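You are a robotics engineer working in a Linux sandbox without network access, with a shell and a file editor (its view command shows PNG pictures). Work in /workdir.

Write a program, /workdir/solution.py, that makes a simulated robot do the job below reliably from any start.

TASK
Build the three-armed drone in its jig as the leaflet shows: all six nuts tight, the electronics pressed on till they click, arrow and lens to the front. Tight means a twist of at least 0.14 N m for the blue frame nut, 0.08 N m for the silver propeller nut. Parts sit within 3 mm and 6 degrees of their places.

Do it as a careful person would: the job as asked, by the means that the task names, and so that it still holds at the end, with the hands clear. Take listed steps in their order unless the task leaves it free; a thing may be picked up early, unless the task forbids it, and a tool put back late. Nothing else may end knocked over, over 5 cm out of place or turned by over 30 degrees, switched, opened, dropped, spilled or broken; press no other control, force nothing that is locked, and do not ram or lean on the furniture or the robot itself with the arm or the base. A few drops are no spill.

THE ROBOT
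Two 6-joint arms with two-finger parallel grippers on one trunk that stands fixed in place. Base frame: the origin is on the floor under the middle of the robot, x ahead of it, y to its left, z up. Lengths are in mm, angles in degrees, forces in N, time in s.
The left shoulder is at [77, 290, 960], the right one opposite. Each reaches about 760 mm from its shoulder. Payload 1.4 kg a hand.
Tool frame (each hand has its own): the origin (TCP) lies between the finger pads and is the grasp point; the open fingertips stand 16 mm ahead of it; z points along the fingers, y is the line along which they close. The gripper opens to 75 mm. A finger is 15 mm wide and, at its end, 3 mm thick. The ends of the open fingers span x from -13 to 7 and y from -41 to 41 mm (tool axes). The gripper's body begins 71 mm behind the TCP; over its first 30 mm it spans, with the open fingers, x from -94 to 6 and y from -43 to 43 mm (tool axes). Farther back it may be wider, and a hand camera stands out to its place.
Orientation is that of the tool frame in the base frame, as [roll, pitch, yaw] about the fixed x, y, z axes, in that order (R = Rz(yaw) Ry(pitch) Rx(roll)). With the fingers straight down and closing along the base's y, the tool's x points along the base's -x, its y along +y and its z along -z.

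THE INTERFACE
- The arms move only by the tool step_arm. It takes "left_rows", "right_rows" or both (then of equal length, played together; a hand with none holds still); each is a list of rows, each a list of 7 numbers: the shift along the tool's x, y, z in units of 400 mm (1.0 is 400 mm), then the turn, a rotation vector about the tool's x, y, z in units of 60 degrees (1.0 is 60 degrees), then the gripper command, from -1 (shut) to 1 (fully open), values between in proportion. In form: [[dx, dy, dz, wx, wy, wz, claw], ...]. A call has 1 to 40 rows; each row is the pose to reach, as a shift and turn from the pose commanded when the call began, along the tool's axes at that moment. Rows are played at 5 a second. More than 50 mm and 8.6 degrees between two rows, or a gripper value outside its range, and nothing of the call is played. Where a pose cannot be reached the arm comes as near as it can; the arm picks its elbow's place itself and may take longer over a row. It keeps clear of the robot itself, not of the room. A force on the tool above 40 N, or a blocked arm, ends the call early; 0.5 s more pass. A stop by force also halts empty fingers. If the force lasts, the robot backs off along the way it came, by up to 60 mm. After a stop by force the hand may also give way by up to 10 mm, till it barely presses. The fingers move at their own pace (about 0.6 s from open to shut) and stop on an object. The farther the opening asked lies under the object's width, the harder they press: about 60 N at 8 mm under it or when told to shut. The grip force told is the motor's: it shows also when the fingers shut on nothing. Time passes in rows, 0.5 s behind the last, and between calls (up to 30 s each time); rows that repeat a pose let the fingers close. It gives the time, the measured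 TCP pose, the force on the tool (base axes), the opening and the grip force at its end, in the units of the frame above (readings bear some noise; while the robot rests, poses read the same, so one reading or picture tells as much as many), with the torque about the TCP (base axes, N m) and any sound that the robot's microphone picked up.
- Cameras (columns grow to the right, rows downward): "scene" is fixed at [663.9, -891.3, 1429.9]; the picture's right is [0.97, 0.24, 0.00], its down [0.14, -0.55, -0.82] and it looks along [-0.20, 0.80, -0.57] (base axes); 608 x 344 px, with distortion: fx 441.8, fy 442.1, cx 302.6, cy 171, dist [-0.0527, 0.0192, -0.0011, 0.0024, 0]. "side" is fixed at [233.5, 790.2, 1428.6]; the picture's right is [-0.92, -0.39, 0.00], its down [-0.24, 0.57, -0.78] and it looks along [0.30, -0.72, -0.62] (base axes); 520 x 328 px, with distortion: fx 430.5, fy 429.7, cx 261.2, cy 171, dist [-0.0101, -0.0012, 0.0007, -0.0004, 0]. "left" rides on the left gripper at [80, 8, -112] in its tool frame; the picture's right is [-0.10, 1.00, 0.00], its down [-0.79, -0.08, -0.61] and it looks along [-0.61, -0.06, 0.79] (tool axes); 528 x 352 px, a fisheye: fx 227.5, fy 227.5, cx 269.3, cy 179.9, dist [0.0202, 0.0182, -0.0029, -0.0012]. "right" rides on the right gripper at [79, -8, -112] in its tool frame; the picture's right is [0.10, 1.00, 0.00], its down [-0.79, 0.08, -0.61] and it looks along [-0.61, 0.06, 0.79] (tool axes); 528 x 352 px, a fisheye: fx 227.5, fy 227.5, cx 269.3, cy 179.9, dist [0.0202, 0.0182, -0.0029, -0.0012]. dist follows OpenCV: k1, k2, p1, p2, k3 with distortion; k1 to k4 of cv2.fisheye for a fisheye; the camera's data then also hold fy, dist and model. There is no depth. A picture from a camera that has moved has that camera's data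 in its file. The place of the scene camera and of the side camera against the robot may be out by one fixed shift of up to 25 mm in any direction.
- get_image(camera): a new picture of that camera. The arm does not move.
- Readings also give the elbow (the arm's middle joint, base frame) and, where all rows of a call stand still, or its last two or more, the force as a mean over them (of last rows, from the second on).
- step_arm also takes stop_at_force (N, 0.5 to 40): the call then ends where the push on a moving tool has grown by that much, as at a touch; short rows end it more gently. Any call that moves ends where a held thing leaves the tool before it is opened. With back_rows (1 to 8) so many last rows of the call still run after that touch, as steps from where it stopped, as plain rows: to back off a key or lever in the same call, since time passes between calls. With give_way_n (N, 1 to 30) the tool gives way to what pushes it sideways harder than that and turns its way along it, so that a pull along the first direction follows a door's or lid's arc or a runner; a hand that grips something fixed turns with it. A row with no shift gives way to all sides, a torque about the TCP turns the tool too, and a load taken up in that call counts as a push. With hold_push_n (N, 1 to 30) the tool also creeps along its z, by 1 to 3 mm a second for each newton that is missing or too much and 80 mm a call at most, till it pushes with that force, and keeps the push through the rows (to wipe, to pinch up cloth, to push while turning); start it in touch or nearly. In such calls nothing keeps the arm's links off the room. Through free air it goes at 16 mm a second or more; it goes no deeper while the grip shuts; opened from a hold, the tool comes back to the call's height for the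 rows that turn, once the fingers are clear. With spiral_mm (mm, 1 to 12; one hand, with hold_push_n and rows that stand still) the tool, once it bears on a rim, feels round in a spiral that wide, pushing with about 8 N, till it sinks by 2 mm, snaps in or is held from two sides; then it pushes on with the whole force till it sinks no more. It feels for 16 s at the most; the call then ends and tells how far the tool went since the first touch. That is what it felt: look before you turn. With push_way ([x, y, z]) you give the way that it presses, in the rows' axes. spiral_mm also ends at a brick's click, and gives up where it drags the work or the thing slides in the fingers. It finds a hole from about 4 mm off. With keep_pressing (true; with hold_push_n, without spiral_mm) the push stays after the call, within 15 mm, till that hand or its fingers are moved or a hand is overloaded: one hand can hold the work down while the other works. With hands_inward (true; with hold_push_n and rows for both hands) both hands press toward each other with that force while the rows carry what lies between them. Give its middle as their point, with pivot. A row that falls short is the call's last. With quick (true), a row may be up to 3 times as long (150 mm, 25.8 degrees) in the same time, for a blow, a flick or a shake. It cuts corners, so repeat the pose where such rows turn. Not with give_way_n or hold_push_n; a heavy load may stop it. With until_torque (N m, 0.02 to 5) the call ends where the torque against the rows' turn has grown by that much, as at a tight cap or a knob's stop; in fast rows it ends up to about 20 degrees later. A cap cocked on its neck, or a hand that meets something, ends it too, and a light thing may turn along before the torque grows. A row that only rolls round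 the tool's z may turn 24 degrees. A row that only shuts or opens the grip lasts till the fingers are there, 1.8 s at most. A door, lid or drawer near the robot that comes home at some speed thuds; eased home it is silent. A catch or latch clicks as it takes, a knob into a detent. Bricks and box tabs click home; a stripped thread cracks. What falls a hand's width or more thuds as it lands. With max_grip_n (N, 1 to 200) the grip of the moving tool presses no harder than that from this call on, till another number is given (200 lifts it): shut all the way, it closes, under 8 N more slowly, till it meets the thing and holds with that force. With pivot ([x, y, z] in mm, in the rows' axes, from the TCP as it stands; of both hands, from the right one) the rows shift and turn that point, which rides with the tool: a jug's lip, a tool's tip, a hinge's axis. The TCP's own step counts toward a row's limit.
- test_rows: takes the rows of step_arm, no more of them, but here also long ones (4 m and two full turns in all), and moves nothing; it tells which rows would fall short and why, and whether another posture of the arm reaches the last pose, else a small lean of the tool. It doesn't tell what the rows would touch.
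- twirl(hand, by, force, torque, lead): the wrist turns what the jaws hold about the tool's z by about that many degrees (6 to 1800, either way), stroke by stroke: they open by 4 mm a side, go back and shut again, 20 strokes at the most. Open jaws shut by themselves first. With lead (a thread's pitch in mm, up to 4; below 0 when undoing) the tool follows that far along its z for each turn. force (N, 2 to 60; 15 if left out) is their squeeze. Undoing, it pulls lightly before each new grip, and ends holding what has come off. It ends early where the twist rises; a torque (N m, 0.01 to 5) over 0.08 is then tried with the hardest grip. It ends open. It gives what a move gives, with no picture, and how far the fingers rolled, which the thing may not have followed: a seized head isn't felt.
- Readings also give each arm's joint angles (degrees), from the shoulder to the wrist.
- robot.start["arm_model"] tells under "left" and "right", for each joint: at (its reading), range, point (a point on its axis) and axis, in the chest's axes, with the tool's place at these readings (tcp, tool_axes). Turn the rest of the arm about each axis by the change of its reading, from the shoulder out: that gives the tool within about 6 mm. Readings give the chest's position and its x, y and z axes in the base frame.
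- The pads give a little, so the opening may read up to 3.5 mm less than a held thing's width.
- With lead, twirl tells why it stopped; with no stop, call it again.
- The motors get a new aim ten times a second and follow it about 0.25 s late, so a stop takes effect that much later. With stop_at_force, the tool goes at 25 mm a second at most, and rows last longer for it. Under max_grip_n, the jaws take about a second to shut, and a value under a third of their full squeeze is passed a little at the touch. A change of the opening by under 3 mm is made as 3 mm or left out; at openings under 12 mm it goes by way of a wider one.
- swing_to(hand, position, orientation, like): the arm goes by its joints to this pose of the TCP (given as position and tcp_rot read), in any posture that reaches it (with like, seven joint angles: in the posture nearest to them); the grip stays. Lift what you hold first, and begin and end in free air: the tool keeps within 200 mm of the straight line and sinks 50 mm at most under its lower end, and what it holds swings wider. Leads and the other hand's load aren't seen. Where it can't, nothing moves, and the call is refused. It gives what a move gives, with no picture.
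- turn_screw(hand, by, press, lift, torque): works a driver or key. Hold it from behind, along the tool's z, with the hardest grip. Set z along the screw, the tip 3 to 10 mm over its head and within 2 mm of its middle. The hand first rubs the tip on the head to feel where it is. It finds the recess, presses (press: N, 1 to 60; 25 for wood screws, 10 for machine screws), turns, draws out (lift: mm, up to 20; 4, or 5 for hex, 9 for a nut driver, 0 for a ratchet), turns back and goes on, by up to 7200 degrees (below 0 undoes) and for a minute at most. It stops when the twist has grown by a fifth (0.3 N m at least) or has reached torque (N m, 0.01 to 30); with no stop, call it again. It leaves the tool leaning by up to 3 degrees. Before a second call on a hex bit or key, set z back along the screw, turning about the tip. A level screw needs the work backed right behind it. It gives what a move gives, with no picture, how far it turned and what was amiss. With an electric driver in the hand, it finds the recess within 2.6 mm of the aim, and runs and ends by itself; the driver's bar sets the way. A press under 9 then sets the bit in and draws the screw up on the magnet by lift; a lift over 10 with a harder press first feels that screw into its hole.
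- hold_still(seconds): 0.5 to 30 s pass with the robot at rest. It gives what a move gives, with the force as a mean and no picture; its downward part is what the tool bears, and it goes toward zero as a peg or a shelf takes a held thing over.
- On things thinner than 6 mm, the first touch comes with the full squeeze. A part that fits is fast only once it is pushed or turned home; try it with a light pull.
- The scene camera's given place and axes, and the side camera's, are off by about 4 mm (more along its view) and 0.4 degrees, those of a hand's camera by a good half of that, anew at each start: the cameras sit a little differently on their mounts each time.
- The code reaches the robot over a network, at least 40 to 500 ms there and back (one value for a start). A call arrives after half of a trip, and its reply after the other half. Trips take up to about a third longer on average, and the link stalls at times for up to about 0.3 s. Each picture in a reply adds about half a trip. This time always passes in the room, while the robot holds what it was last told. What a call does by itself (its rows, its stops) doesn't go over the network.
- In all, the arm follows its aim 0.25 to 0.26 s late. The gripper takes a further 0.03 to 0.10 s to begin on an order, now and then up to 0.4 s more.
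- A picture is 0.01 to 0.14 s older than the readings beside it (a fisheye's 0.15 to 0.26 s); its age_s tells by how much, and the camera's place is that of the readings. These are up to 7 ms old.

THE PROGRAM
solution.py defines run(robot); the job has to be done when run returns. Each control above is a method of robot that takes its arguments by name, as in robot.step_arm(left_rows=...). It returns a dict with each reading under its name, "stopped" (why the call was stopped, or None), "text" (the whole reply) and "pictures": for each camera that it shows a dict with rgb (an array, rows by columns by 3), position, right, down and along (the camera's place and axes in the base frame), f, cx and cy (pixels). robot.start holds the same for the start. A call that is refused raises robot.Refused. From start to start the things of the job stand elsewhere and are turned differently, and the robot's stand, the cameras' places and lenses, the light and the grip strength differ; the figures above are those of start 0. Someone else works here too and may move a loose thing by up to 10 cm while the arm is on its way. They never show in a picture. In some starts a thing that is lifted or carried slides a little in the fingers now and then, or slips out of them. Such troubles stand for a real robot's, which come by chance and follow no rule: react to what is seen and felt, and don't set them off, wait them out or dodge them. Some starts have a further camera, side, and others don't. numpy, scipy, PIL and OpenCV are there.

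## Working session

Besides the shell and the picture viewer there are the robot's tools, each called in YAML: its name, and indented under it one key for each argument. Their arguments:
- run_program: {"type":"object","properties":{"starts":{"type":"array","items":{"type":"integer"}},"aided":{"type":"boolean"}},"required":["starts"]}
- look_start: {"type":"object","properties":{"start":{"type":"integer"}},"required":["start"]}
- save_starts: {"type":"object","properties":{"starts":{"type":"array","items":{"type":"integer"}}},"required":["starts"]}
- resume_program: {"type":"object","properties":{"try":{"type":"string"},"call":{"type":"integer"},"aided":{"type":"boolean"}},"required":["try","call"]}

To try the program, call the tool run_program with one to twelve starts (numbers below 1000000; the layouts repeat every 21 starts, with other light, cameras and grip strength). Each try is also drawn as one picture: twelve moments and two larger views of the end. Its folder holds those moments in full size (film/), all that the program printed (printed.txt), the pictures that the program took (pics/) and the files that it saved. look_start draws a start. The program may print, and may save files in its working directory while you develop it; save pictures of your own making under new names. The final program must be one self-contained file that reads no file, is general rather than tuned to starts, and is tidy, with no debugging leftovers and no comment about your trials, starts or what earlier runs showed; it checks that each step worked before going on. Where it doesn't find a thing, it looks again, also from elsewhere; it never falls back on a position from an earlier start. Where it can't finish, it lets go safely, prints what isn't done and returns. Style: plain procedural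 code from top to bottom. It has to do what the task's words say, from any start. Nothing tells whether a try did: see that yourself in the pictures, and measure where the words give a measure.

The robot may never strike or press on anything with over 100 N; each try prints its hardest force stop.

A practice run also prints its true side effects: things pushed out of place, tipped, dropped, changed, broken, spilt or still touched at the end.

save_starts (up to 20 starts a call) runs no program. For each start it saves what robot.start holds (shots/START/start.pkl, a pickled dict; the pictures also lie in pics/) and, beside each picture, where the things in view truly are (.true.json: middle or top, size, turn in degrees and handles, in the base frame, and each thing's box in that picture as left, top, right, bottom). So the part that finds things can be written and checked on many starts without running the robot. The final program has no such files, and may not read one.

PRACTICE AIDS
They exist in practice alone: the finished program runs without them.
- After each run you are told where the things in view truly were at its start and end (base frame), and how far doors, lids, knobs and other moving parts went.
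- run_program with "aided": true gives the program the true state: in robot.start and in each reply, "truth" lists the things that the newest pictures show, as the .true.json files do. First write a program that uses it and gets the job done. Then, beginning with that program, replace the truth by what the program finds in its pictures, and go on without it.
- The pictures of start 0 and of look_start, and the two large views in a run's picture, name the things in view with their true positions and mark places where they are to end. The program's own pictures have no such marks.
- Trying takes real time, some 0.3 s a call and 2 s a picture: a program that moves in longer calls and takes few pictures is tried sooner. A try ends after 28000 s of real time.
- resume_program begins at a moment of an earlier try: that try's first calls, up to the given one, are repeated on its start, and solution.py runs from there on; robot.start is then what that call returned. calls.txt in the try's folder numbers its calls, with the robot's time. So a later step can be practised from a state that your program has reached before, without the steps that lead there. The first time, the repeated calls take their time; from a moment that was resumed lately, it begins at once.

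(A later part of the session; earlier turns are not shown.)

run_program:
  starts: [3,7,10,11,12,15,16,19,27,29,38,39]
  aided: true

```text
start 3: the program ran to its end; ended at 1420 s after 727 calls; force stops 0; side effects: none; picture: runs/046_start3/film.png
truly, at the start (base frame, mm): motor arm middle [335.0, -224.0, 764.0], turned -88.0 degrees; orange propeller middle [489.0, -358.0, 745.0], turned -110.0 degrees; motor arm middle [419.0, -246.0, 764.0], turned -86.0 degrees; orange propeller middle [652.0, -270.0, 746.0], turned -66.0 degrees; motor arm middle [469.0, -222.0, 764.0], turned -90.0 degrees; orange propeller middle [391.0, -100.0, 746.0], turned -134.0 degrees; upper frame plate middle [355.0, 324.0, 766.0], turned -15.0 degrees; blue frame nut middle [411.0, 132.0, 748.0], turned -89.0 degrees; blue frame nut middle [344.0, 15.0, 748.0], turned 42.0 degrees; blue frame nut middle [341.0, 52.0, 748.0], turned -90.0 degrees; silver propeller nut middle [538.0, -106.0, 751.0], turned -80.0 degrees; silver propeller nut middle [604.0, -106.0, 751.0], turned -88.0 degrees; silver propeller nut middle [514.0, -149.0, 751.0], turned -123.0 degrees; flight controller middle [688.0, 1.0, 749.0], turned -163.0 degrees; flight battery middle [664.0, 129.0, 751.0], turned -146.0 degrees; nose camera middle [584.0, 150.0, 752.0], turned -84.0 degrees
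truly, at the end (base frame, mm): motor arm middle [444.0, -65.0, 782.0], turned -100.0 degrees; orange propeller middle [489.0, -358.0, 745.0], turned -110.0 degrees; motor arm middle [471.0, 82.0, 802.0], turned 79.0 degrees; orange propeller middle [652.0, -270.0, 746.0], turned -66.0 degrees; motor arm middle [551.0, -6.0, 792.0], turned -8.0 degrees; orange propeller middle [398.0, -118.0, 747.0], turned -119.0 degrees; upper frame plate middle [451.0, 8.0, 798.0], turned -100.0 degrees; blue frame nut middle [520.0, -2.0, 789.0], turned 171.0 degrees; blue frame nut middle [465.0, 52.0, 795.0], turned 155.0 degrees; blue frame nut middle [450.0, -34.0, 783.0], turned -124.0 degrees; silver propeller nut middle [396.0, -40.0, 751.0], turned -7.0 degrees; silver propeller nut middle [604.0, -106.0, 751.0], turned -88.0 degrees; silver propeller nut middle [514.0, -149.0, 751.0], turned -123.0 degrees; flight controller middle [380.0, 92.0, 749.0], turned -76.0 degrees; flight battery middle [402.0, -92.0, 756.0], turned 93.0 degrees; nose camera middle [584.0, 150.0, 752.0], turned -84.0 degrees
Setback: the controller is not where it was.
Setback: the fingers do not get round the controller.
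Setback: the controller is not where it was.
Setback: the fingers lost the frame nut.
Setback: the battery is not where it was.
Setback: the drone does not look as it should.
Setback: the drone does not look as it should.
Setback: the drone does not look as it should.
Setback: the battery is not where it was.
Not fitted: battery, controller, camera, receiver, antenna, GPS, propeller, propeller, propeller, propeller nut, propeller nut, propeller nut.

start 7: the program ran to its end; ended at 2462 s after 1225 calls; force stops 1, the hardest at 40 N; side effects: none; picture: runs/046_start7/film.png
truly, at the start (base frame, mm): motor arm middle [347.0, -153.0, 764.0], turned -96.0 degrees; orange propeller middle [585.0, -321.0, 745.0], turned -12.0 degrees; motor arm middle [411.0, -214.0, 764.0], turned -75.0 degrees; orange propeller middle [295.0, -145.0, 745.0], turned -88.0 degrees; motor arm middle [487.0, -186.0, 764.0], turned -91.0 degrees; orange propeller middle [570.0, -207.0, 746.0], turned 70.0 degrees; upper frame plate middle [422.0, 372.0, 765.0], turned 156.0 degrees; blue frame nut middle [391.0, 168.0, 748.0], turned 124.0 degrees; blue frame nut middle [403.0, 209.0, 748.0], turned -73.0 degrees; blue frame nut middle [353.0, 14.0, 748.0], turned -61.0 degrees; silver propeller nut middle [579.0, 31.0, 751.0], turned -97.0 degrees; silver propeller nut middle [527.0, -20.0, 751.0], turned -66.0 degrees; silver propeller nut middle [642.0, -26.0, 751.0], turned -68.0 degrees; flight controller middle [332.0, -41.0, 749.0], turned 130.0 degrees; flight battery middle [606.0, 141.0, 751.0], turned 167.0 degrees; nose camera middle [547.0, -93.0, 752.0], turned 155.0 degrees
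truly, at the end (base frame, mm): motor arm middle [477.0, -1.0, 795.0], turned -88.0 degrees; orange propeller middle [622.0, 72.0, 804.0], turned -14.0 degrees; motor arm middle [476.0, 150.0, 795.0], turned 89.0 degrees; orange propeller middle [477.0, 200.0, 804.0], turned 48.0 degrees; motor arm middle [571.0, 73.0, 795.0], turned -2.0 degrees; orange propeller middle [479.0, -51.0, 804.0], turned -7.0 degrees; upper frame plate middle [468.0, 75.0, 801.0], turned -90.0 degrees; blue frame nut middle [475.0, 119.0, 792.0], turned 52.0 degrees; blue frame nut middle [539.0, 75.0, 792.0], turned -157.0 degrees; blue frame nut middle [475.0, 31.0, 792.0], turned -142.0 degrees; silver propeller nut middle [478.0, 200.0, 818.0], turned -173.0 degrees; silver propeller nut middle [479.0, -51.0, 818.0], turned -125.0 degrees; silver propeller nut middle [622.0, 72.0, 818.0], turned -71.0 degrees; flight controller middle [477.0, 75.0, 793.0], turned -90.0 degrees; flight battery middle [439.0, 2.0, 751.0], turned -91.0 degrees; nose camera middle [395.0, 81.0, 797.0], turned -90.0 degrees
Setback: the propeller nut is not where it was.
Setback: the propeller nut is not where it was.
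Setback: the fingers lost the propeller nut.
Not all of the electronics were heard to click.
The drone is built.

start 10: the program ran to its end; ended at 2562 s after 1107 calls; force stops 0; side effects: none; picture: runs/046_start10/film.png
truly, at the start (base frame, mm): motor arm middle [356.0, -328.0, 764.0], turned 84.0 degrees; orange propeller middle [730.0, -347.0, 744.0], turned -129.0 degrees; motor arm middle [422.0, -325.0, 764.0], turned -92.0 degrees; orange propeller middle [394.0, -471.0, 745.0], turned -177.0 degrees; motor arm middle [568.0, -294.0, 764.0], turned -107.0 degrees; orange propeller middle [651.0, -230.0, 746.0], turned 86.0 degrees; upper frame plate middle [452.0, 164.0, 765.0], turned -175.0 degrees; blue frame nut middle [323.0, 99.0, 748.0], turned -74.0 degrees; blue frame nut middle [334.0, -17.0, 748.0], turned 67.0 degrees; blue frame nut middle [375.0, -9.0, 748.0], turned 109.0 degrees; silver propeller nut middle [530.0, -156.0, 751.0], turned -98.0 degrees; silver propeller nut middle [539.0, -192.0, 751.0], turned -58.0 degrees; silver propeller nut middle [592.0, -159.0, 751.0], turned -110.0 degrees; flight controller middle [383.0, -186.0, 749.0], turned 1.0 degrees; flight battery middle [574.0, 192.0, 751.0], turned -73.0 degrees; nose camera middle [655.0, 60.0, 752.0], turned -13.0 degrees
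truly, at the end (base frame, mm): motor arm middle [475.0, -151.0, 795.0], turned -91.0 degrees; orange propeller middle [622.0, -77.0, 804.0], turned 180.0 degrees; motor arm middle [478.0, 0.0, 795.0], turned 87.0 degrees; orange propeller middle [480.0, 50.0, 804.0], turned 122.0 degrees; motor arm middle [571.0, -76.0, 795.0], turned -1.0 degrees; orange propeller middle [474.0, -201.0, 804.0], turned -130.0 degrees; upper frame plate middle [468.0, -75.0, 801.0], turned -90.0 degrees; blue frame nut middle [476.0, -31.0, 792.0], turned -135.0 degrees; blue frame nut middle [539.0, -76.0, 792.0], turned 41.0 degrees; blue frame nut middle [475.0, -119.0, 792.0], turned 94.0 degrees; silver propeller nut middle [474.0, -201.0, 818.0], turned 89.0 degrees; silver propeller nut middle [480.0, 50.0, 818.0], turned -88.0 degrees; silver propeller nut middle [622.0, -77.0, 818.0], turned -126.0 degrees; flight controller middle [477.0, -75.0, 793.0], turned -91.0 degrees; flight battery middle [433.0, -75.0, 795.0], turned -91.0 degrees; nose camera middle [394.0, -69.0, 797.0], turned -91.0 degrees
Setback: the fingers lost the propeller nut.
The drone is built.

start 11: the program ran to its end; ended at 2486 s after 1195 calls; force stops 0; side effects: none; picture: runs/046_start11/film.png
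truly, at the start (base frame, mm): motor arm middle [356.0, -261.0, 764.0], turned -89.0 degrees; orange propeller middle [586.0, -358.0, 746.0], turned 112.0 degrees; motor arm middle [402.0, -302.0, 764.0], turned -92.0 degrees; orange propeller middle [677.0, -212.0, 746.0], turned 34.0 degrees; motor arm middle [472.0, -255.0, 764.0], turned 99.0 degrees; orange propeller middle [675.0, -362.0, 746.0], turned -66.0 degrees; upper frame plate middle [502.0, 302.0, 764.0], turned 124.0 degrees; blue frame nut middle [332.0, 115.0, 748.0], turned -119.0 degrees; blue frame nut middle [372.0, 94.0, 748.0], turned 90.0 degrees; blue frame nut middle [428.0, 108.0, 748.0], turned -79.0 degrees; silver propeller nut middle [535.0, -146.0, 751.0], turned -105.0 degrees; silver propeller nut middle [585.0, -112.0, 751.0], turned -161.0 degrees; silver propeller nut middle [642.0, -108.0, 751.0], turned -87.0 degrees; flight controller middle [533.0, -254.0, 749.0], turned 88.0 degrees; flight battery middle [687.0, -12.0, 751.0], turned -14.0 degrees; nose camera middle [342.0, -130.0, 752.0], turned 169.0 degrees
truly, at the end (base frame, mm): motor arm middle [571.0, -27.0, 795.0], turned -1.0 degrees; orange propeller middle [480.0, 100.0, 804.0], turned 131.0 degrees; motor arm middle [477.0, 50.0, 795.0], turned 87.0 degrees; orange propeller middle [477.0, -151.0, 804.0], turned 126.0 degrees; motor arm middle [476.0, -101.0, 795.0], turned -89.0 degrees; orange propeller middle [621.0, -28.0, 804.0], turned 4.0 degrees; upper frame plate middle [468.0, -25.0, 801.0], turned -91.0 degrees; blue frame nut middle [475.0, -69.0, 792.0], turned -37.0 degrees; blue frame nut middle [475.0, 19.0, 792.0], turned 7.0 degrees; blue frame nut middle [539.0, -26.0, 792.0],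 turned -122.0 degrees; silver propeller nut middle [480.0, 100.0, 818.0], turned 69.0 degrees; silver propeller nut middle [477.0, -151.0, 818.0], turned -7.0 degrees; silver propeller nut middle [621.0, -28.0, 818.0], turned -71.0 degrees; flight controller middle [477.0, -25.0, 793.0], turned -91.0 degrees; flight battery middle [433.0, -24.0, 795.0], turned 89.0 degrees; nose camera middle [394.0, -18.0, 797.0], turned -90.0 degrees
Setback: the arm is not where it was.
Setback: the arm does not go onto its seat.
The drone is built.

start 12: the program ran to its end; ended at 2819 s after 1431 calls; force stops 0; side effects: none; picture: runs/046_start12/film.png
truly, at the start (base frame, mm): motor arm middle [348.0, -227.0, 764.0], turned -104.0 degrees; orange propeller middle [339.0, -93.0, 746.0], turned 3.0 degrees; motor arm middle [412.0, -218.0, 764.0], turned -88.0 degrees; orange propeller middle [639.0, -129.0, 746.0], turned 87.0 degrees; motor arm middle [555.0, -246.0, 764.0], turned -72.0 degrees; orange propeller middle [529.0, -364.0, 744.0], turned 169.0 degrees; upper frame plate middle [427.0, 290.0, 768.0], turned -7.0 degrees; blue frame nut middle [362.0, 173.0, 748.0], turned 130.0 degrees; blue frame nut middle [414.0, 130.0, 748.0], turned -65.0 degrees; blue frame nut middle [378.0, 49.0, 748.0], turned -64.0 degrees; silver propeller nut middle [548.0, -86.0, 751.0], turned -52.0 degrees; silver propeller nut middle [613.0, -39.0, 751.0], turned -145.0 degrees; silver propeller nut middle [668.0, 52.0, 751.0], turned 150.0 degrees; flight controller middle [603.0, 193.0, 749.0], turned -69.0 degrees; flight battery middle [360.0, -28.0, 751.0], turned -20.0 degrees; nose camera middle [324.0, 248.0, 752.0], turned -51.0 degrees
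truly, at the end (base frame, mm): motor arm middle [474.0, -51.0, 795.0], turned -90.0 degrees; orange propeller middle [477.0, 151.0, 804.0], turned 104.0 degrees; motor arm middle [570.0, 22.0, 795.0], turned -3.0 degrees; orange propeller middle [620.0, 19.0, 804.0], turned 30.0 degrees; motor arm middle [476.0, 100.0, 795.0], turned 89.0 degrees; orange propeller middle [474.0, -101.0, 804.0], turned 161.0 degrees; upper frame plate middle [468.0, 24.0, 801.0], turned -91.0 degrees; blue frame nut middle [539.0, 24.0, 792.0], turned -6.0 degrees; blue frame nut middle [475.0, 69.0, 792.0], turned -134.0 degrees; blue frame nut middle [474.0, -19.0, 792.0], turned 25.0 degrees; silver propeller nut middle [477.0, 150.0, 818.0], turned 1.0 degrees; silver propeller nut middle [474.0, -101.0, 818.0], turned -145.0 degrees; silver propeller nut middle [499.0, 191.0, 750.0], turned 57.0 degrees; flight controller middle [477.0, 24.0, 793.0], turned -91.0 degrees; flight battery middle [433.0, 25.0, 795.0], turned 89.0 degrees; nose camera middle [394.0, 31.0, 797.0], turned -90.0 degrees
Setback: the frame nut is not where it was.
Setback: the receiver does not go onto its seat.
Setback: the receiver does not go onto its seat.
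Not all of the electronics were heard to click.
Setback: the propeller nut slipped out of the fingers.
Setback: the propeller nut is not where it was.
Setback: the propeller nut is not where it was.
Setback: the propeller nut is not where it was.
Setback: the propeller nut is not where it was.
Setback: the propeller nut is not where it was.
Not fitted: propeller nut.

start 15: the program ran to its end; ended at 3687 s after 1733 calls; force stops 0; side effects: none; picture: runs/046_start15/film.png
truly, at the start (base frame, mm): motor arm middle [347.0, -135.0, 764.0], turned -96.0 degrees; orange propeller middle [504.0, -389.0, 746.0], turned 156.0 degrees; motor arm middle [410.0, -220.0, 764.0], turned -77.0 degrees; orange propeller middle [722.0, -344.0, 744.0], turned -179.0 degrees; motor arm middle [543.0, -254.0, 764.0], turned -62.0 degrees; orange propeller middle [623.0, -235.0, 746.0], turned -85.0 degrees; upper frame plate middle [450.0, 288.0, 766.0], turned -84.0 degrees; blue frame nut middle [387.0, 44.0, 748.0], turned -105.0 degrees; blue frame nut middle [447.0, 168.0, 748.0], turned -109.0 degrees; blue frame nut middle [337.0, 16.0, 748.0], turned 61.0 degrees; silver propeller nut middle [551.0, -108.0, 751.0], turned -93.0 degrees; silver propeller nut middle [641.0, -150.0, 751.0], turned -135.0 degrees; silver propeller nut middle [688.0, -34.0, 751.0], turned -77.0 degrees; flight controller middle [637.0, 128.0, 749.0], turned 91.0 degrees; flight battery middle [315.0, 202.0, 751.0], turned 83.0 degrees; nose camera middle [313.0, -243.0, 752.0], turned 7.0 degrees
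truly, at the end (base frame, mm): motor arm middle [570.0, -28.0, 795.0], turned -3.0 degrees; orange propeller middle [477.0, 100.0, 804.0], turned -106.0 degrees; motor arm middle [473.0, -101.0, 795.0], turned -92.0 degrees; orange propeller middle [471.0, -151.0, 804.0], turned -50.0 degrees; motor arm middle [477.0, 50.0, 795.0], turned 89.0 degrees; orange propeller middle [620.0, -32.0, 804.0], turned -2.0 degrees; upper frame plate middle [468.0, -25.0, 801.0], turned -91.0 degrees; blue frame nut middle [474.0, -69.0, 792.0], turned -149.0 degrees; blue frame nut middle [539.0, -26.0, 792.0], turned 158.0 degrees; blue frame nut middle [475.0, 19.0, 792.0], turned 97.0 degrees; silver propeller nut middle [620.0, -31.0, 818.0], turned -109.0 degrees; silver propeller nut middle [478.0, 100.0, 818.0], turned -118.0 degrees; silver propeller nut middle [471.0, -151.0, 818.0], turned -62.0 degrees; flight controller middle [477.0, -26.0, 793.0], turned -91.0 degrees; flight battery middle [433.0, -25.0, 795.0], turned 89.0 degrees; nose camera middle [395.0, -19.0, 797.0], turned -91.0 degrees
Setback: the arm does not go onto its seat.
Setback: the fingers lost the frame nut.
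Setback: the receiver does not go onto its seat.
Setback: the receiver does not go onto its seat.
Setback: the receiver does not go onto its seat.
Setback: the receiver does not go onto its seat.
Not all of the electronics were heard to click.
The drone is built.

start 16: the program ran to its end; ended at 2366 s after 1349 calls; force stops 0; side effects: none; picture: runs/046_start16/film.png
truly, at the start (base frame, mm): motor arm middle [360.0, -214.0, 764.0], turned -86.0 degrees; orange propeller middle [560.0, -342.0, 746.0], turned 9.0 degrees; motor arm middle [418.0, -190.0, 764.0], turned -86.0 degrees; orange propeller middle [608.0, -283.0, 746.0], turned 176.0 degrees; motor arm middle [505.0, -208.0, 764.0], turned -89.0 degrees; orange propeller middle [584.0, -199.0, 746.0], turned -124.0 degrees; upper frame plate middle [364.0, 322.0, 767.0], turned -28.0 degrees; blue frame nut middle [338.0, 179.0, 748.0], turned -106.0 degrees; blue frame nut middle [323.0, 119.0, 748.0], turned -114.0 degrees; blue frame nut middle [344.0, -34.0, 748.0], turned 138.0 degrees; silver propeller nut middle [576.0, -30.0, 751.0], turned -83.0 degrees; silver propeller nut middle [557.0, -103.0, 751.0], turned -64.0 degrees; silver propeller nut middle [681.0, 4.0, 751.0], turned -109.0 degrees; flight controller middle [554.0, 293.0, 749.0], turned 123.0 degrees; flight battery middle [698.0, 77.0, 751.0], turned -47.0 degrees; nose camera middle [304.0, -185.0, 752.0], turned -98.0 degrees
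truly, at the end (base frame, mm): motor arm middle [571.0, 24.0, 795.0], turned -2.0 degrees; orange propeller middle [560.0, -342.0, 746.0], turned 9.0 degrees; motor arm middle [476.0, 101.0, 795.0], turned 89.0 degrees; orange propeller middle [608.0, -283.0, 746.0], turned 176.0 degrees; motor arm middle [475.0, -51.0, 795.0], turned -89.0 degrees; orange propeller middle [584.0, -199.0, 746.0], turned -124.0 degrees; upper frame plate middle [468.0, 25.0, 801.0], turned -90.0 degrees; blue frame nut middle [475.0, -19.0, 792.0], turned 83.0 degrees; blue frame nut middle [539.0, 25.0, 792.0], turned -130.0 degrees; blue frame nut middle [474.0, 69.0, 792.0], turned -57.0 degrees; silver propeller nut middle [576.0, -30.0, 751.0], turned -83.0 degrees; silver propeller nut middle [557.0, -103.0, 751.0], turned -64.0 degrees; silver propeller nut middle [417.0, 102.0, 751.0], turned -125.0 degrees; flight controller middle [477.0, 25.0, 793.0], turned -90.0 degrees; flight battery middle [433.0, 25.0, 795.0], turned -90.0 degrees; nose camera middle [394.0, 31.0, 797.0], turned -90.0 degrees
Setback: the plate is not where it was.
Setback: the battery is not where it was.
Setback: the receiver does not go onto its seat.
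Setback: the receiver does not go onto its seat.
Setback: the receiver does not go onto its seat.
Setback: the receiver does not go onto its seat.
Setback: the receiver does not go onto its seat.
Not fitted: receiver, antenna, GPS, propeller, propeller, propeller, propeller nut, propeller nut, propeller nut.

start 19: the program ran to its end; ended at 2370 s after 1420 calls; force stops 0; side effects: none; picture: runs/046_start19/film.png
truly, at the start (base frame, mm): motor arm middle [357.0, -261.0, 764.0], turned -97.0 degrees; orange propeller middle [417.0, -125.0, 746.0], turned -4.0 degrees; motor arm middle [417.0, -220.0, 764.0], turned -94.0 degrees; orange propeller middle [522.0, -356.0, 744.0], turned -162.0 degrees; motor arm middle [469.0, -225.0, 764.0], turned -92.0 degrees; orange propeller middle [664.0, -209.0, 746.0], turned 107.0 degrees; upper frame plate middle [477.0, 351.0, 765.0], turned -8.0 degrees; blue frame nut middle [337.0, 170.0, 748.0], turned -101.0 degrees; blue frame nut middle [418.0, 232.0, 748.0], turned -64.0 degrees; blue frame nut middle [338.0, -36.0, 748.0], turned -72.0 degrees; silver propeller nut middle [551.0, -90.0, 751.0], turned -107.0 degrees; silver propeller nut middle [682.0, 25.0, 751.0], turned -123.0 degrees; silver propeller nut middle [667.0, -53.0, 751.0], turned -125.0 degrees; flight controller middle [559.0, 134.0, 749.0], turned 87.0 degrees; flight battery middle [387.0, 172.0, 751.0], turned 90.0 degrees; nose camera middle [314.0, -91.0, 752.0], turned -177.0 degrees
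truly, at the end (base frame, mm): motor arm middle [476.0, -51.0, 795.0], turned -89.0 degrees; orange propeller middle [368.0, 1.0, 774.0], turned -155.0 degrees; motor arm middle [477.0, 100.0, 795.0], turned 88.0 degrees; orange propeller middle [522.0, -356.0, 744.0], turned -162.0 degrees; motor arm middle [571.0, 23.0, 795.0], turned -2.0 degrees; orange propeller middle [664.0, -209.0, 746.0], turned 107.0 degrees; upper frame plate middle [469.0, 24.0, 801.0], turned -90.0 degrees; blue frame nut middle [475.0, 69.0, 792.0], turned -84.0 degrees; blue frame nut middle [539.0, 25.0, 792.0], turned -174.0 degrees; blue frame nut middle [475.0, -19.0, 792.0], turned 36.0 degrees; silver propeller nut middle [380.0, 80.0, 751.0], turned -166.0 degrees; silver propeller nut middle [414.0, 96.0, 751.0], turned -85.0 degrees; silver propeller nut middle [667.0, -53.0, 751.0], turned -125.0 degrees; flight controller middle [478.0, 25.0, 793.0], turned -89.0 degrees; flight battery middle [434.0, 24.0, 795.0], turned 90.0 degrees; nose camera middle [395.0, 30.0, 797.0], turned -89.0 degrees
Setback: the arm is not where it was.
Setback: the propeller does not go onto its seat.
Setback: the propeller does not go onto its seat.
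Setback: the propeller does not go onto its seat.
Setback: the propeller does not go onto its seat.
Setback: the propeller does not go onto its seat.
Setback: the left arm is held up.
Not fitted: propeller, propeller, propeller, propeller nut, propeller nut, propeller nut.

start 27: the program ran to its end; ended at 3142 s after 1520 calls; force stops 0; side effects: none; picture: runs/046_start27/film.png
truly, at the start (base frame, mm): motor arm middle [341.0, -222.0, 764.0], turned -93.0 degrees; orange propeller middle [525.0, -308.0, 746.0], turned 94.0 degrees; motor arm middle [420.0, -147.0, 764.0], turned -90.0 degrees; orange propeller middle [712.0, -122.0, 744.0], turned -86.0 degrees; motor arm middle [464.0, -212.0, 764.0], turned -91.0 degrees; orange propeller middle [704.0, 54.0, 744.0], turned 125.0 degrees; upper frame plate middle [423.0, 366.0, 761.0], turned -176.0 degrees; blue frame nut middle [419.0, 111.0, 748.0], turned -88.0 degrees; blue frame nut middle [352.0, 124.0, 748.0], turned 79.0 degrees; blue frame nut middle [385.0, 74.0, 748.0], turned -15.0 degrees; silver propeller nut middle [524.0, -69.0, 751.0], turned -155.0 degrees; silver propeller nut middle [591.0, -123.0, 751.0], turned 15.0 degrees; silver propeller nut middle [622.0, -88.0, 751.0], turned -82.0 degrees; flight controller middle [569.0, 318.0, 749.0], turned 132.0 degrees; flight battery middle [574.0, 255.0, 751.0], turned -173.0 degrees; nose camera middle [547.0, 125.0, 752.0], turned 35.0 degrees
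truly, at the end (base frame, mm): motor arm middle [477.0, 100.0, 795.0], turned 88.0 degrees; orange propeller middle [479.0, 149.0, 804.0], turned 59.0 degrees; motor arm middle [477.0, -52.0, 795.0], turned -88.0 degrees; orange propeller middle [479.0, -101.0, 804.0], turned 143.0 degrees; motor arm middle [571.0, 23.0, 795.0], turned -1.0 degrees; orange propeller middle [622.0, 22.0, 804.0], turned 168.0 degrees; upper frame plate middle [468.0, 25.0, 801.0], turned -90.0 degrees; blue frame nut middle [475.0, -20.0, 792.0], turned -176.0 degrees; blue frame nut middle [475.0, 68.0, 792.0], turned 7.0 degrees; blue frame nut middle [539.0, 24.0, 792.0], turned 31.0 degrees; silver propeller nut middle [479.0, 150.0, 818.0], turned -173.0 degrees; silver propeller nut middle [479.0, -102.0, 818.0], turned 48.0 degrees; silver propeller nut middle [621.0, 22.0, 818.0], turned -96.0 degrees; flight controller middle [477.0, 25.0, 793.0], turned -90.0 degrees; flight battery middle [398.0, -24.0, 751.0], turned -23.0 degrees; nose camera middle [394.0, 31.0, 797.0], turned -90.0 degrees
Setback: the fingers lost the frame nut.
Setback: the receiver does not go onto its seat.
Not all of the electronics were heard to click.
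Not all of the electronics were heard to click.
The drone is built.

start 29: the program ran to its end; ended at 916 s after 431 calls; force stops 0; side effects: none; picture: runs/046_start29/film.png
truly, at the start (base frame, mm): motor arm middle [491.0, -201.0, 764.0], turned -38.0 degrees; orange propeller middle [674.0, -184.0, 744.0], turned 84.0 degrees; motor arm middle [557.0, -175.0, 764.0], turned -46.0 degrees; orange propeller middle [698.0, 42.0, 746.0], turned -53.0 degrees; motor arm middle [579.0, -98.0, 764.0], turned -54.0 degrees; orange propeller middle [391.0, -86.0, 746.0], turned 90.0 degrees; upper frame plate middle [264.0, 424.0, 760.0], turned -49.0 degrees; blue frame nut middle [181.0, 111.0, 748.0], turned -44.0 degrees; blue frame nut middle [303.0, 3.0, 748.0], turned -65.0 degrees; blue frame nut middle [261.0, -23.0, 748.0], turned -13.0 degrees; silver propeller nut middle [523.0, 26.0, 751.0], turned -44.0 degrees; silver propeller nut middle [579.0, -7.0, 751.0], turned -42.0 degrees; silver propeller nut middle [595.0, 135.0, 751.0], turned -77.0 degrees; flight controller middle [431.0, 196.0, 749.0], turned -128.0 degrees; flight battery middle [397.0, 269.0, 751.0], turned 0.0 degrees; nose camera middle [252.0, 126.0, 752.0], turned -87.0 degrees
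truly, at the end (base frame, mm): motor arm middle [337.0, 125.0, 795.0], turned 134.0 degrees; orange propeller middle [674.0, -184.0, 744.0], turned 84.0 degrees; motor arm middle [442.0, 17.0, 795.0], turned -46.0 degrees; orange propeller middle [698.0, 42.0, 746.0], turned -53.0 degrees; motor arm middle [458.0, 137.0, 795.0], turned 43.0 degrees; orange propeller middle [391.0, -86.0, 746.0], turned 90.0 degrees; upper frame plate middle [384.0, 66.0, 801.0], turned -46.0 degrees; blue frame nut middle [181.0, 111.0, 748.0], turned -44.0 degrees; blue frame nut middle [420.0, 39.0, 792.0], turned -83.0 degrees; blue frame nut middle [358.0, 102.0, 792.0], turned -83.0 degrees; silver propeller nut middle [465.0, 246.0, 751.0], turned 60.0 degrees; silver propeller nut middle [327.0, -29.0, 751.0], turned -14.0 degrees; silver propeller nut middle [595.0, 135.0, 751.0], turned -77.0 degrees; flight controller middle [431.0, 196.0, 749.0], turned -128.0 degrees; flight battery middle [397.0, 269.0, 751.0], turned 0.0 degrees; nose camera middle [252.0, 126.0, 752.0], turned -87.0 degrees
Setback: the fingers stop on something beside the frame nut.
Setback: the fingers stop on something beside the frame nut.
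Setback: the fingers stop on something beside the frame nut.
Setback: the fingers stop on something beside the frame nut.
Setback: the fingers stop on something beside the frame nut.
Not fitted: frame nut, battery, controller, camera, receiver, antenna, GPS, propeller, propeller, propeller, propeller nut, propeller nut, propeller nut.

start 38: the program ran to its end; ended at 2612 s after 1134 calls; force stops 0; side effects: none; picture: runs/046_start38/film.png
truly, at the start (base frame, mm): motor arm middle [375.0, -192.0, 764.0], turned -97.0 degrees; orange propeller middle [736.0, -125.0, 746.0], turned 179.0 degrees; motor arm middle [444.0, -150.0, 764.0], turned -85.0 degrees; orange propeller middle [619.0, -250.0, 746.0], turned -121.0 degrees; motor arm middle [541.0, -218.0, 764.0], turned -96.0 degrees; orange propeller middle [747.0, -12.0, 746.0], turned 68.0 degrees; upper frame plate middle [498.0, 390.0, 765.0], turned 133.0 degrees; blue frame nut middle [386.0, 240.0, 748.0], turned -110.0 degrees; blue frame nut middle [475.0, 182.0, 748.0], turned -77.0 degrees; blue frame nut middle [457.0, 227.0, 748.0], turned -169.0 degrees; silver propeller nut middle [587.0, -17.0, 751.0], turned -65.0 degrees; silver propeller nut middle [511.0, -89.0, 751.0], turned -83.0 degrees; silver propeller nut middle [644.0, 9.0, 751.0], turned -55.0 degrees; flight controller middle [594.0, -86.0, 749.0], turned -170.0 degrees; flight battery middle [646.0, 290.0, 751.0], turned -120.0 degrees; nose camera middle [384.0, 74.0, 752.0], turned 117.0 degrees
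truly, at the end (base frame, mm): motor arm middle [527.0, 150.0, 795.0], turned 88.0 degrees; orange propeller middle [529.0, 200.0, 804.0], turned -92.0 degrees; motor arm middle [527.0, -1.0, 795.0], turned -88.0 degrees; orange propeller middle [529.0, -52.0, 804.0], turned -135.0 degrees; motor arm middle [621.0, 73.0, 795.0], turned -2.0 degrees; orange propeller middle [764.0, 14.0, 744.0], turned 66.0 degrees; upper frame plate middle [518.0, 75.0, 801.0], turned -90.0 degrees; blue frame nut middle [525.0, 118.0, 792.0], turned 74.0 degrees; blue frame nut middle [525.0, 30.0, 792.0], turned -151.0 degrees; blue frame nut middle [589.0, 74.0, 792.0], turned 103.0 degrees; silver propeller nut middle [449.0, 153.0, 751.0], turned -47.0 degrees; silver propeller nut middle [406.0, 28.0, 751.0], turned 112.0 degrees; silver propeller nut middle [410.0, 113.0, 751.0], turned -40.0 degrees; flight controller middle [527.0, 75.0, 793.0], turned -90.0 degrees; flight battery middle [483.0, 75.0, 795.0], turned -90.0 degrees; nose camera middle [444.0, 81.0, 797.0], turned -90.0 degrees
Setback: the fingers lost the frame nut.
Setback: no way to reach the propeller.
Setback: no way to reach the propeller.
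Setback: no way to reach the propeller.
Setback: no way to reach the propeller.
Setback: no way to reach the propeller.
Not fitted: propeller, propeller nut, propeller nut, propeller nut.

start 39: the program ran to its end; ended at 3039 s after 1348 calls; force stops 0; side effects: none; picture: runs/046_start39/film.png
truly, at the start (base frame, mm): motor arm middle [461.0, 86.0, 764.0], turned -32.0 degrees; orange propeller middle [659.0, 272.0, 746.0], turned -41.0 degrees; motor arm middle [557.0, 104.0, 764.0], turned -46.0 degrees; orange propeller middle [802.0, 248.0, 746.0], turned 152.0 degrees; motor arm middle [629.0, 195.0, 764.0], turned -18.0 degrees; orange propeller middle [705.0, 93.0, 746.0], turned -143.0 degrees; upper frame plate middle [122.0, 518.0, 760.0], turned 151.0 degrees; blue frame nut middle [246.0, 357.0, 748.0], turned -16.0 degrees; blue frame nut middle [331.0, 184.0, 748.0], turned -59.0 degrees; blue frame nut middle [266.0, 279.0, 748.0], turned -71.0 degrees; silver propeller nut middle [473.0, 435.0, 751.0], turned -40.0 degrees; silver propeller nut middle [551.0, 366.0, 751.0], turned -48.0 degrees; silver propeller nut middle [565.0, 451.0, 751.0], turned -25.0 degrees; flight controller middle [295.0, 337.0, 749.0], turned 148.0 degrees; flight battery middle [340.0, 524.0, 751.0], turned 53.0 degrees; nose camera middle [353.0, 232.0, 752.0], turned 73.0 degrees
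truly, at the end (base frame, mm): motor arm middle [478.0, 264.0, 795.0], turned -45.0 degrees; orange propeller middle [513.0, 228.0, 804.0], turned -61.0 degrees; motor arm middle [493.0, 385.0, 795.0], turned 44.0 degrees; orange propeller middle [530.0, 419.0, 804.0], turned 177.0 degrees; motor arm middle [371.0, 372.0, 795.0], turned 135.0 degrees; orange propeller middle [336.0, 407.0, 804.0], turned -91.0 degrees; upper frame plate middle [419.0, 313.0, 801.0], turned -46.0 degrees; blue frame nut middle [470.0, 363.0, 792.0], turned -78.0 degrees; blue frame nut middle [393.0, 349.0, 792.0], turned 56.0 degrees; blue frame nut middle [455.0, 287.0, 792.0], turned -71.0 degrees; silver propeller nut middle [473.0, 435.0, 751.0], turned -40.0 degrees; silver propeller nut middle [513.0, 228.0, 818.0], turned 115.0 degrees; silver propeller nut middle [336.0, 407.0, 818.0], turned -16.0 degrees; flight controller middle [426.0, 319.0, 793.0], turned -46.0 degrees; flight battery middle [394.0, 288.0, 795.0], turned -46.0 degrees; nose camera middle [362.0, 265.0, 796.0], turned -46.0 degrees
Setback: the frame nut, tipped by (0, 90, 0) is not where it was.
Setback: something near the arm has been moved.
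Not all of the electronics were heard to click.
Setback: the fingers lost the propeller nut.
Setback: the fingers lost the propeller nut.
Setback: the fingers lost the propeller nut.
Setback: the fingers lost the propeller nut.
Setback: the fingers lost the propeller nut.
Not fitted: propeller nut, propeller nut.
```

```bash
cd /workdir; wc -l src/*.py; ls runs | tail -20
```

```text
    57 src/a_base.py
    79 src/b_solids.py
   129 src/c_models.py
   238 src/d_vision.py
    71 src/e_kinematics.py
   248 src/f_motion.py
   182 src/g_finding.py
   444 src/h_planning.py
   402 src/i_handling.py
   123 src/j_survey.py
   260 src/k_build.py
  2233 total
045_start16
045_start19
045_start27
045_start29
045_start3
045_start38
045_start39
045_start7
046_start10
046_start11
046_start12
046_start15
046_start16
046_start19
046_start27
046_start29
046_start3
046_start38
046_start39
046_start7
```

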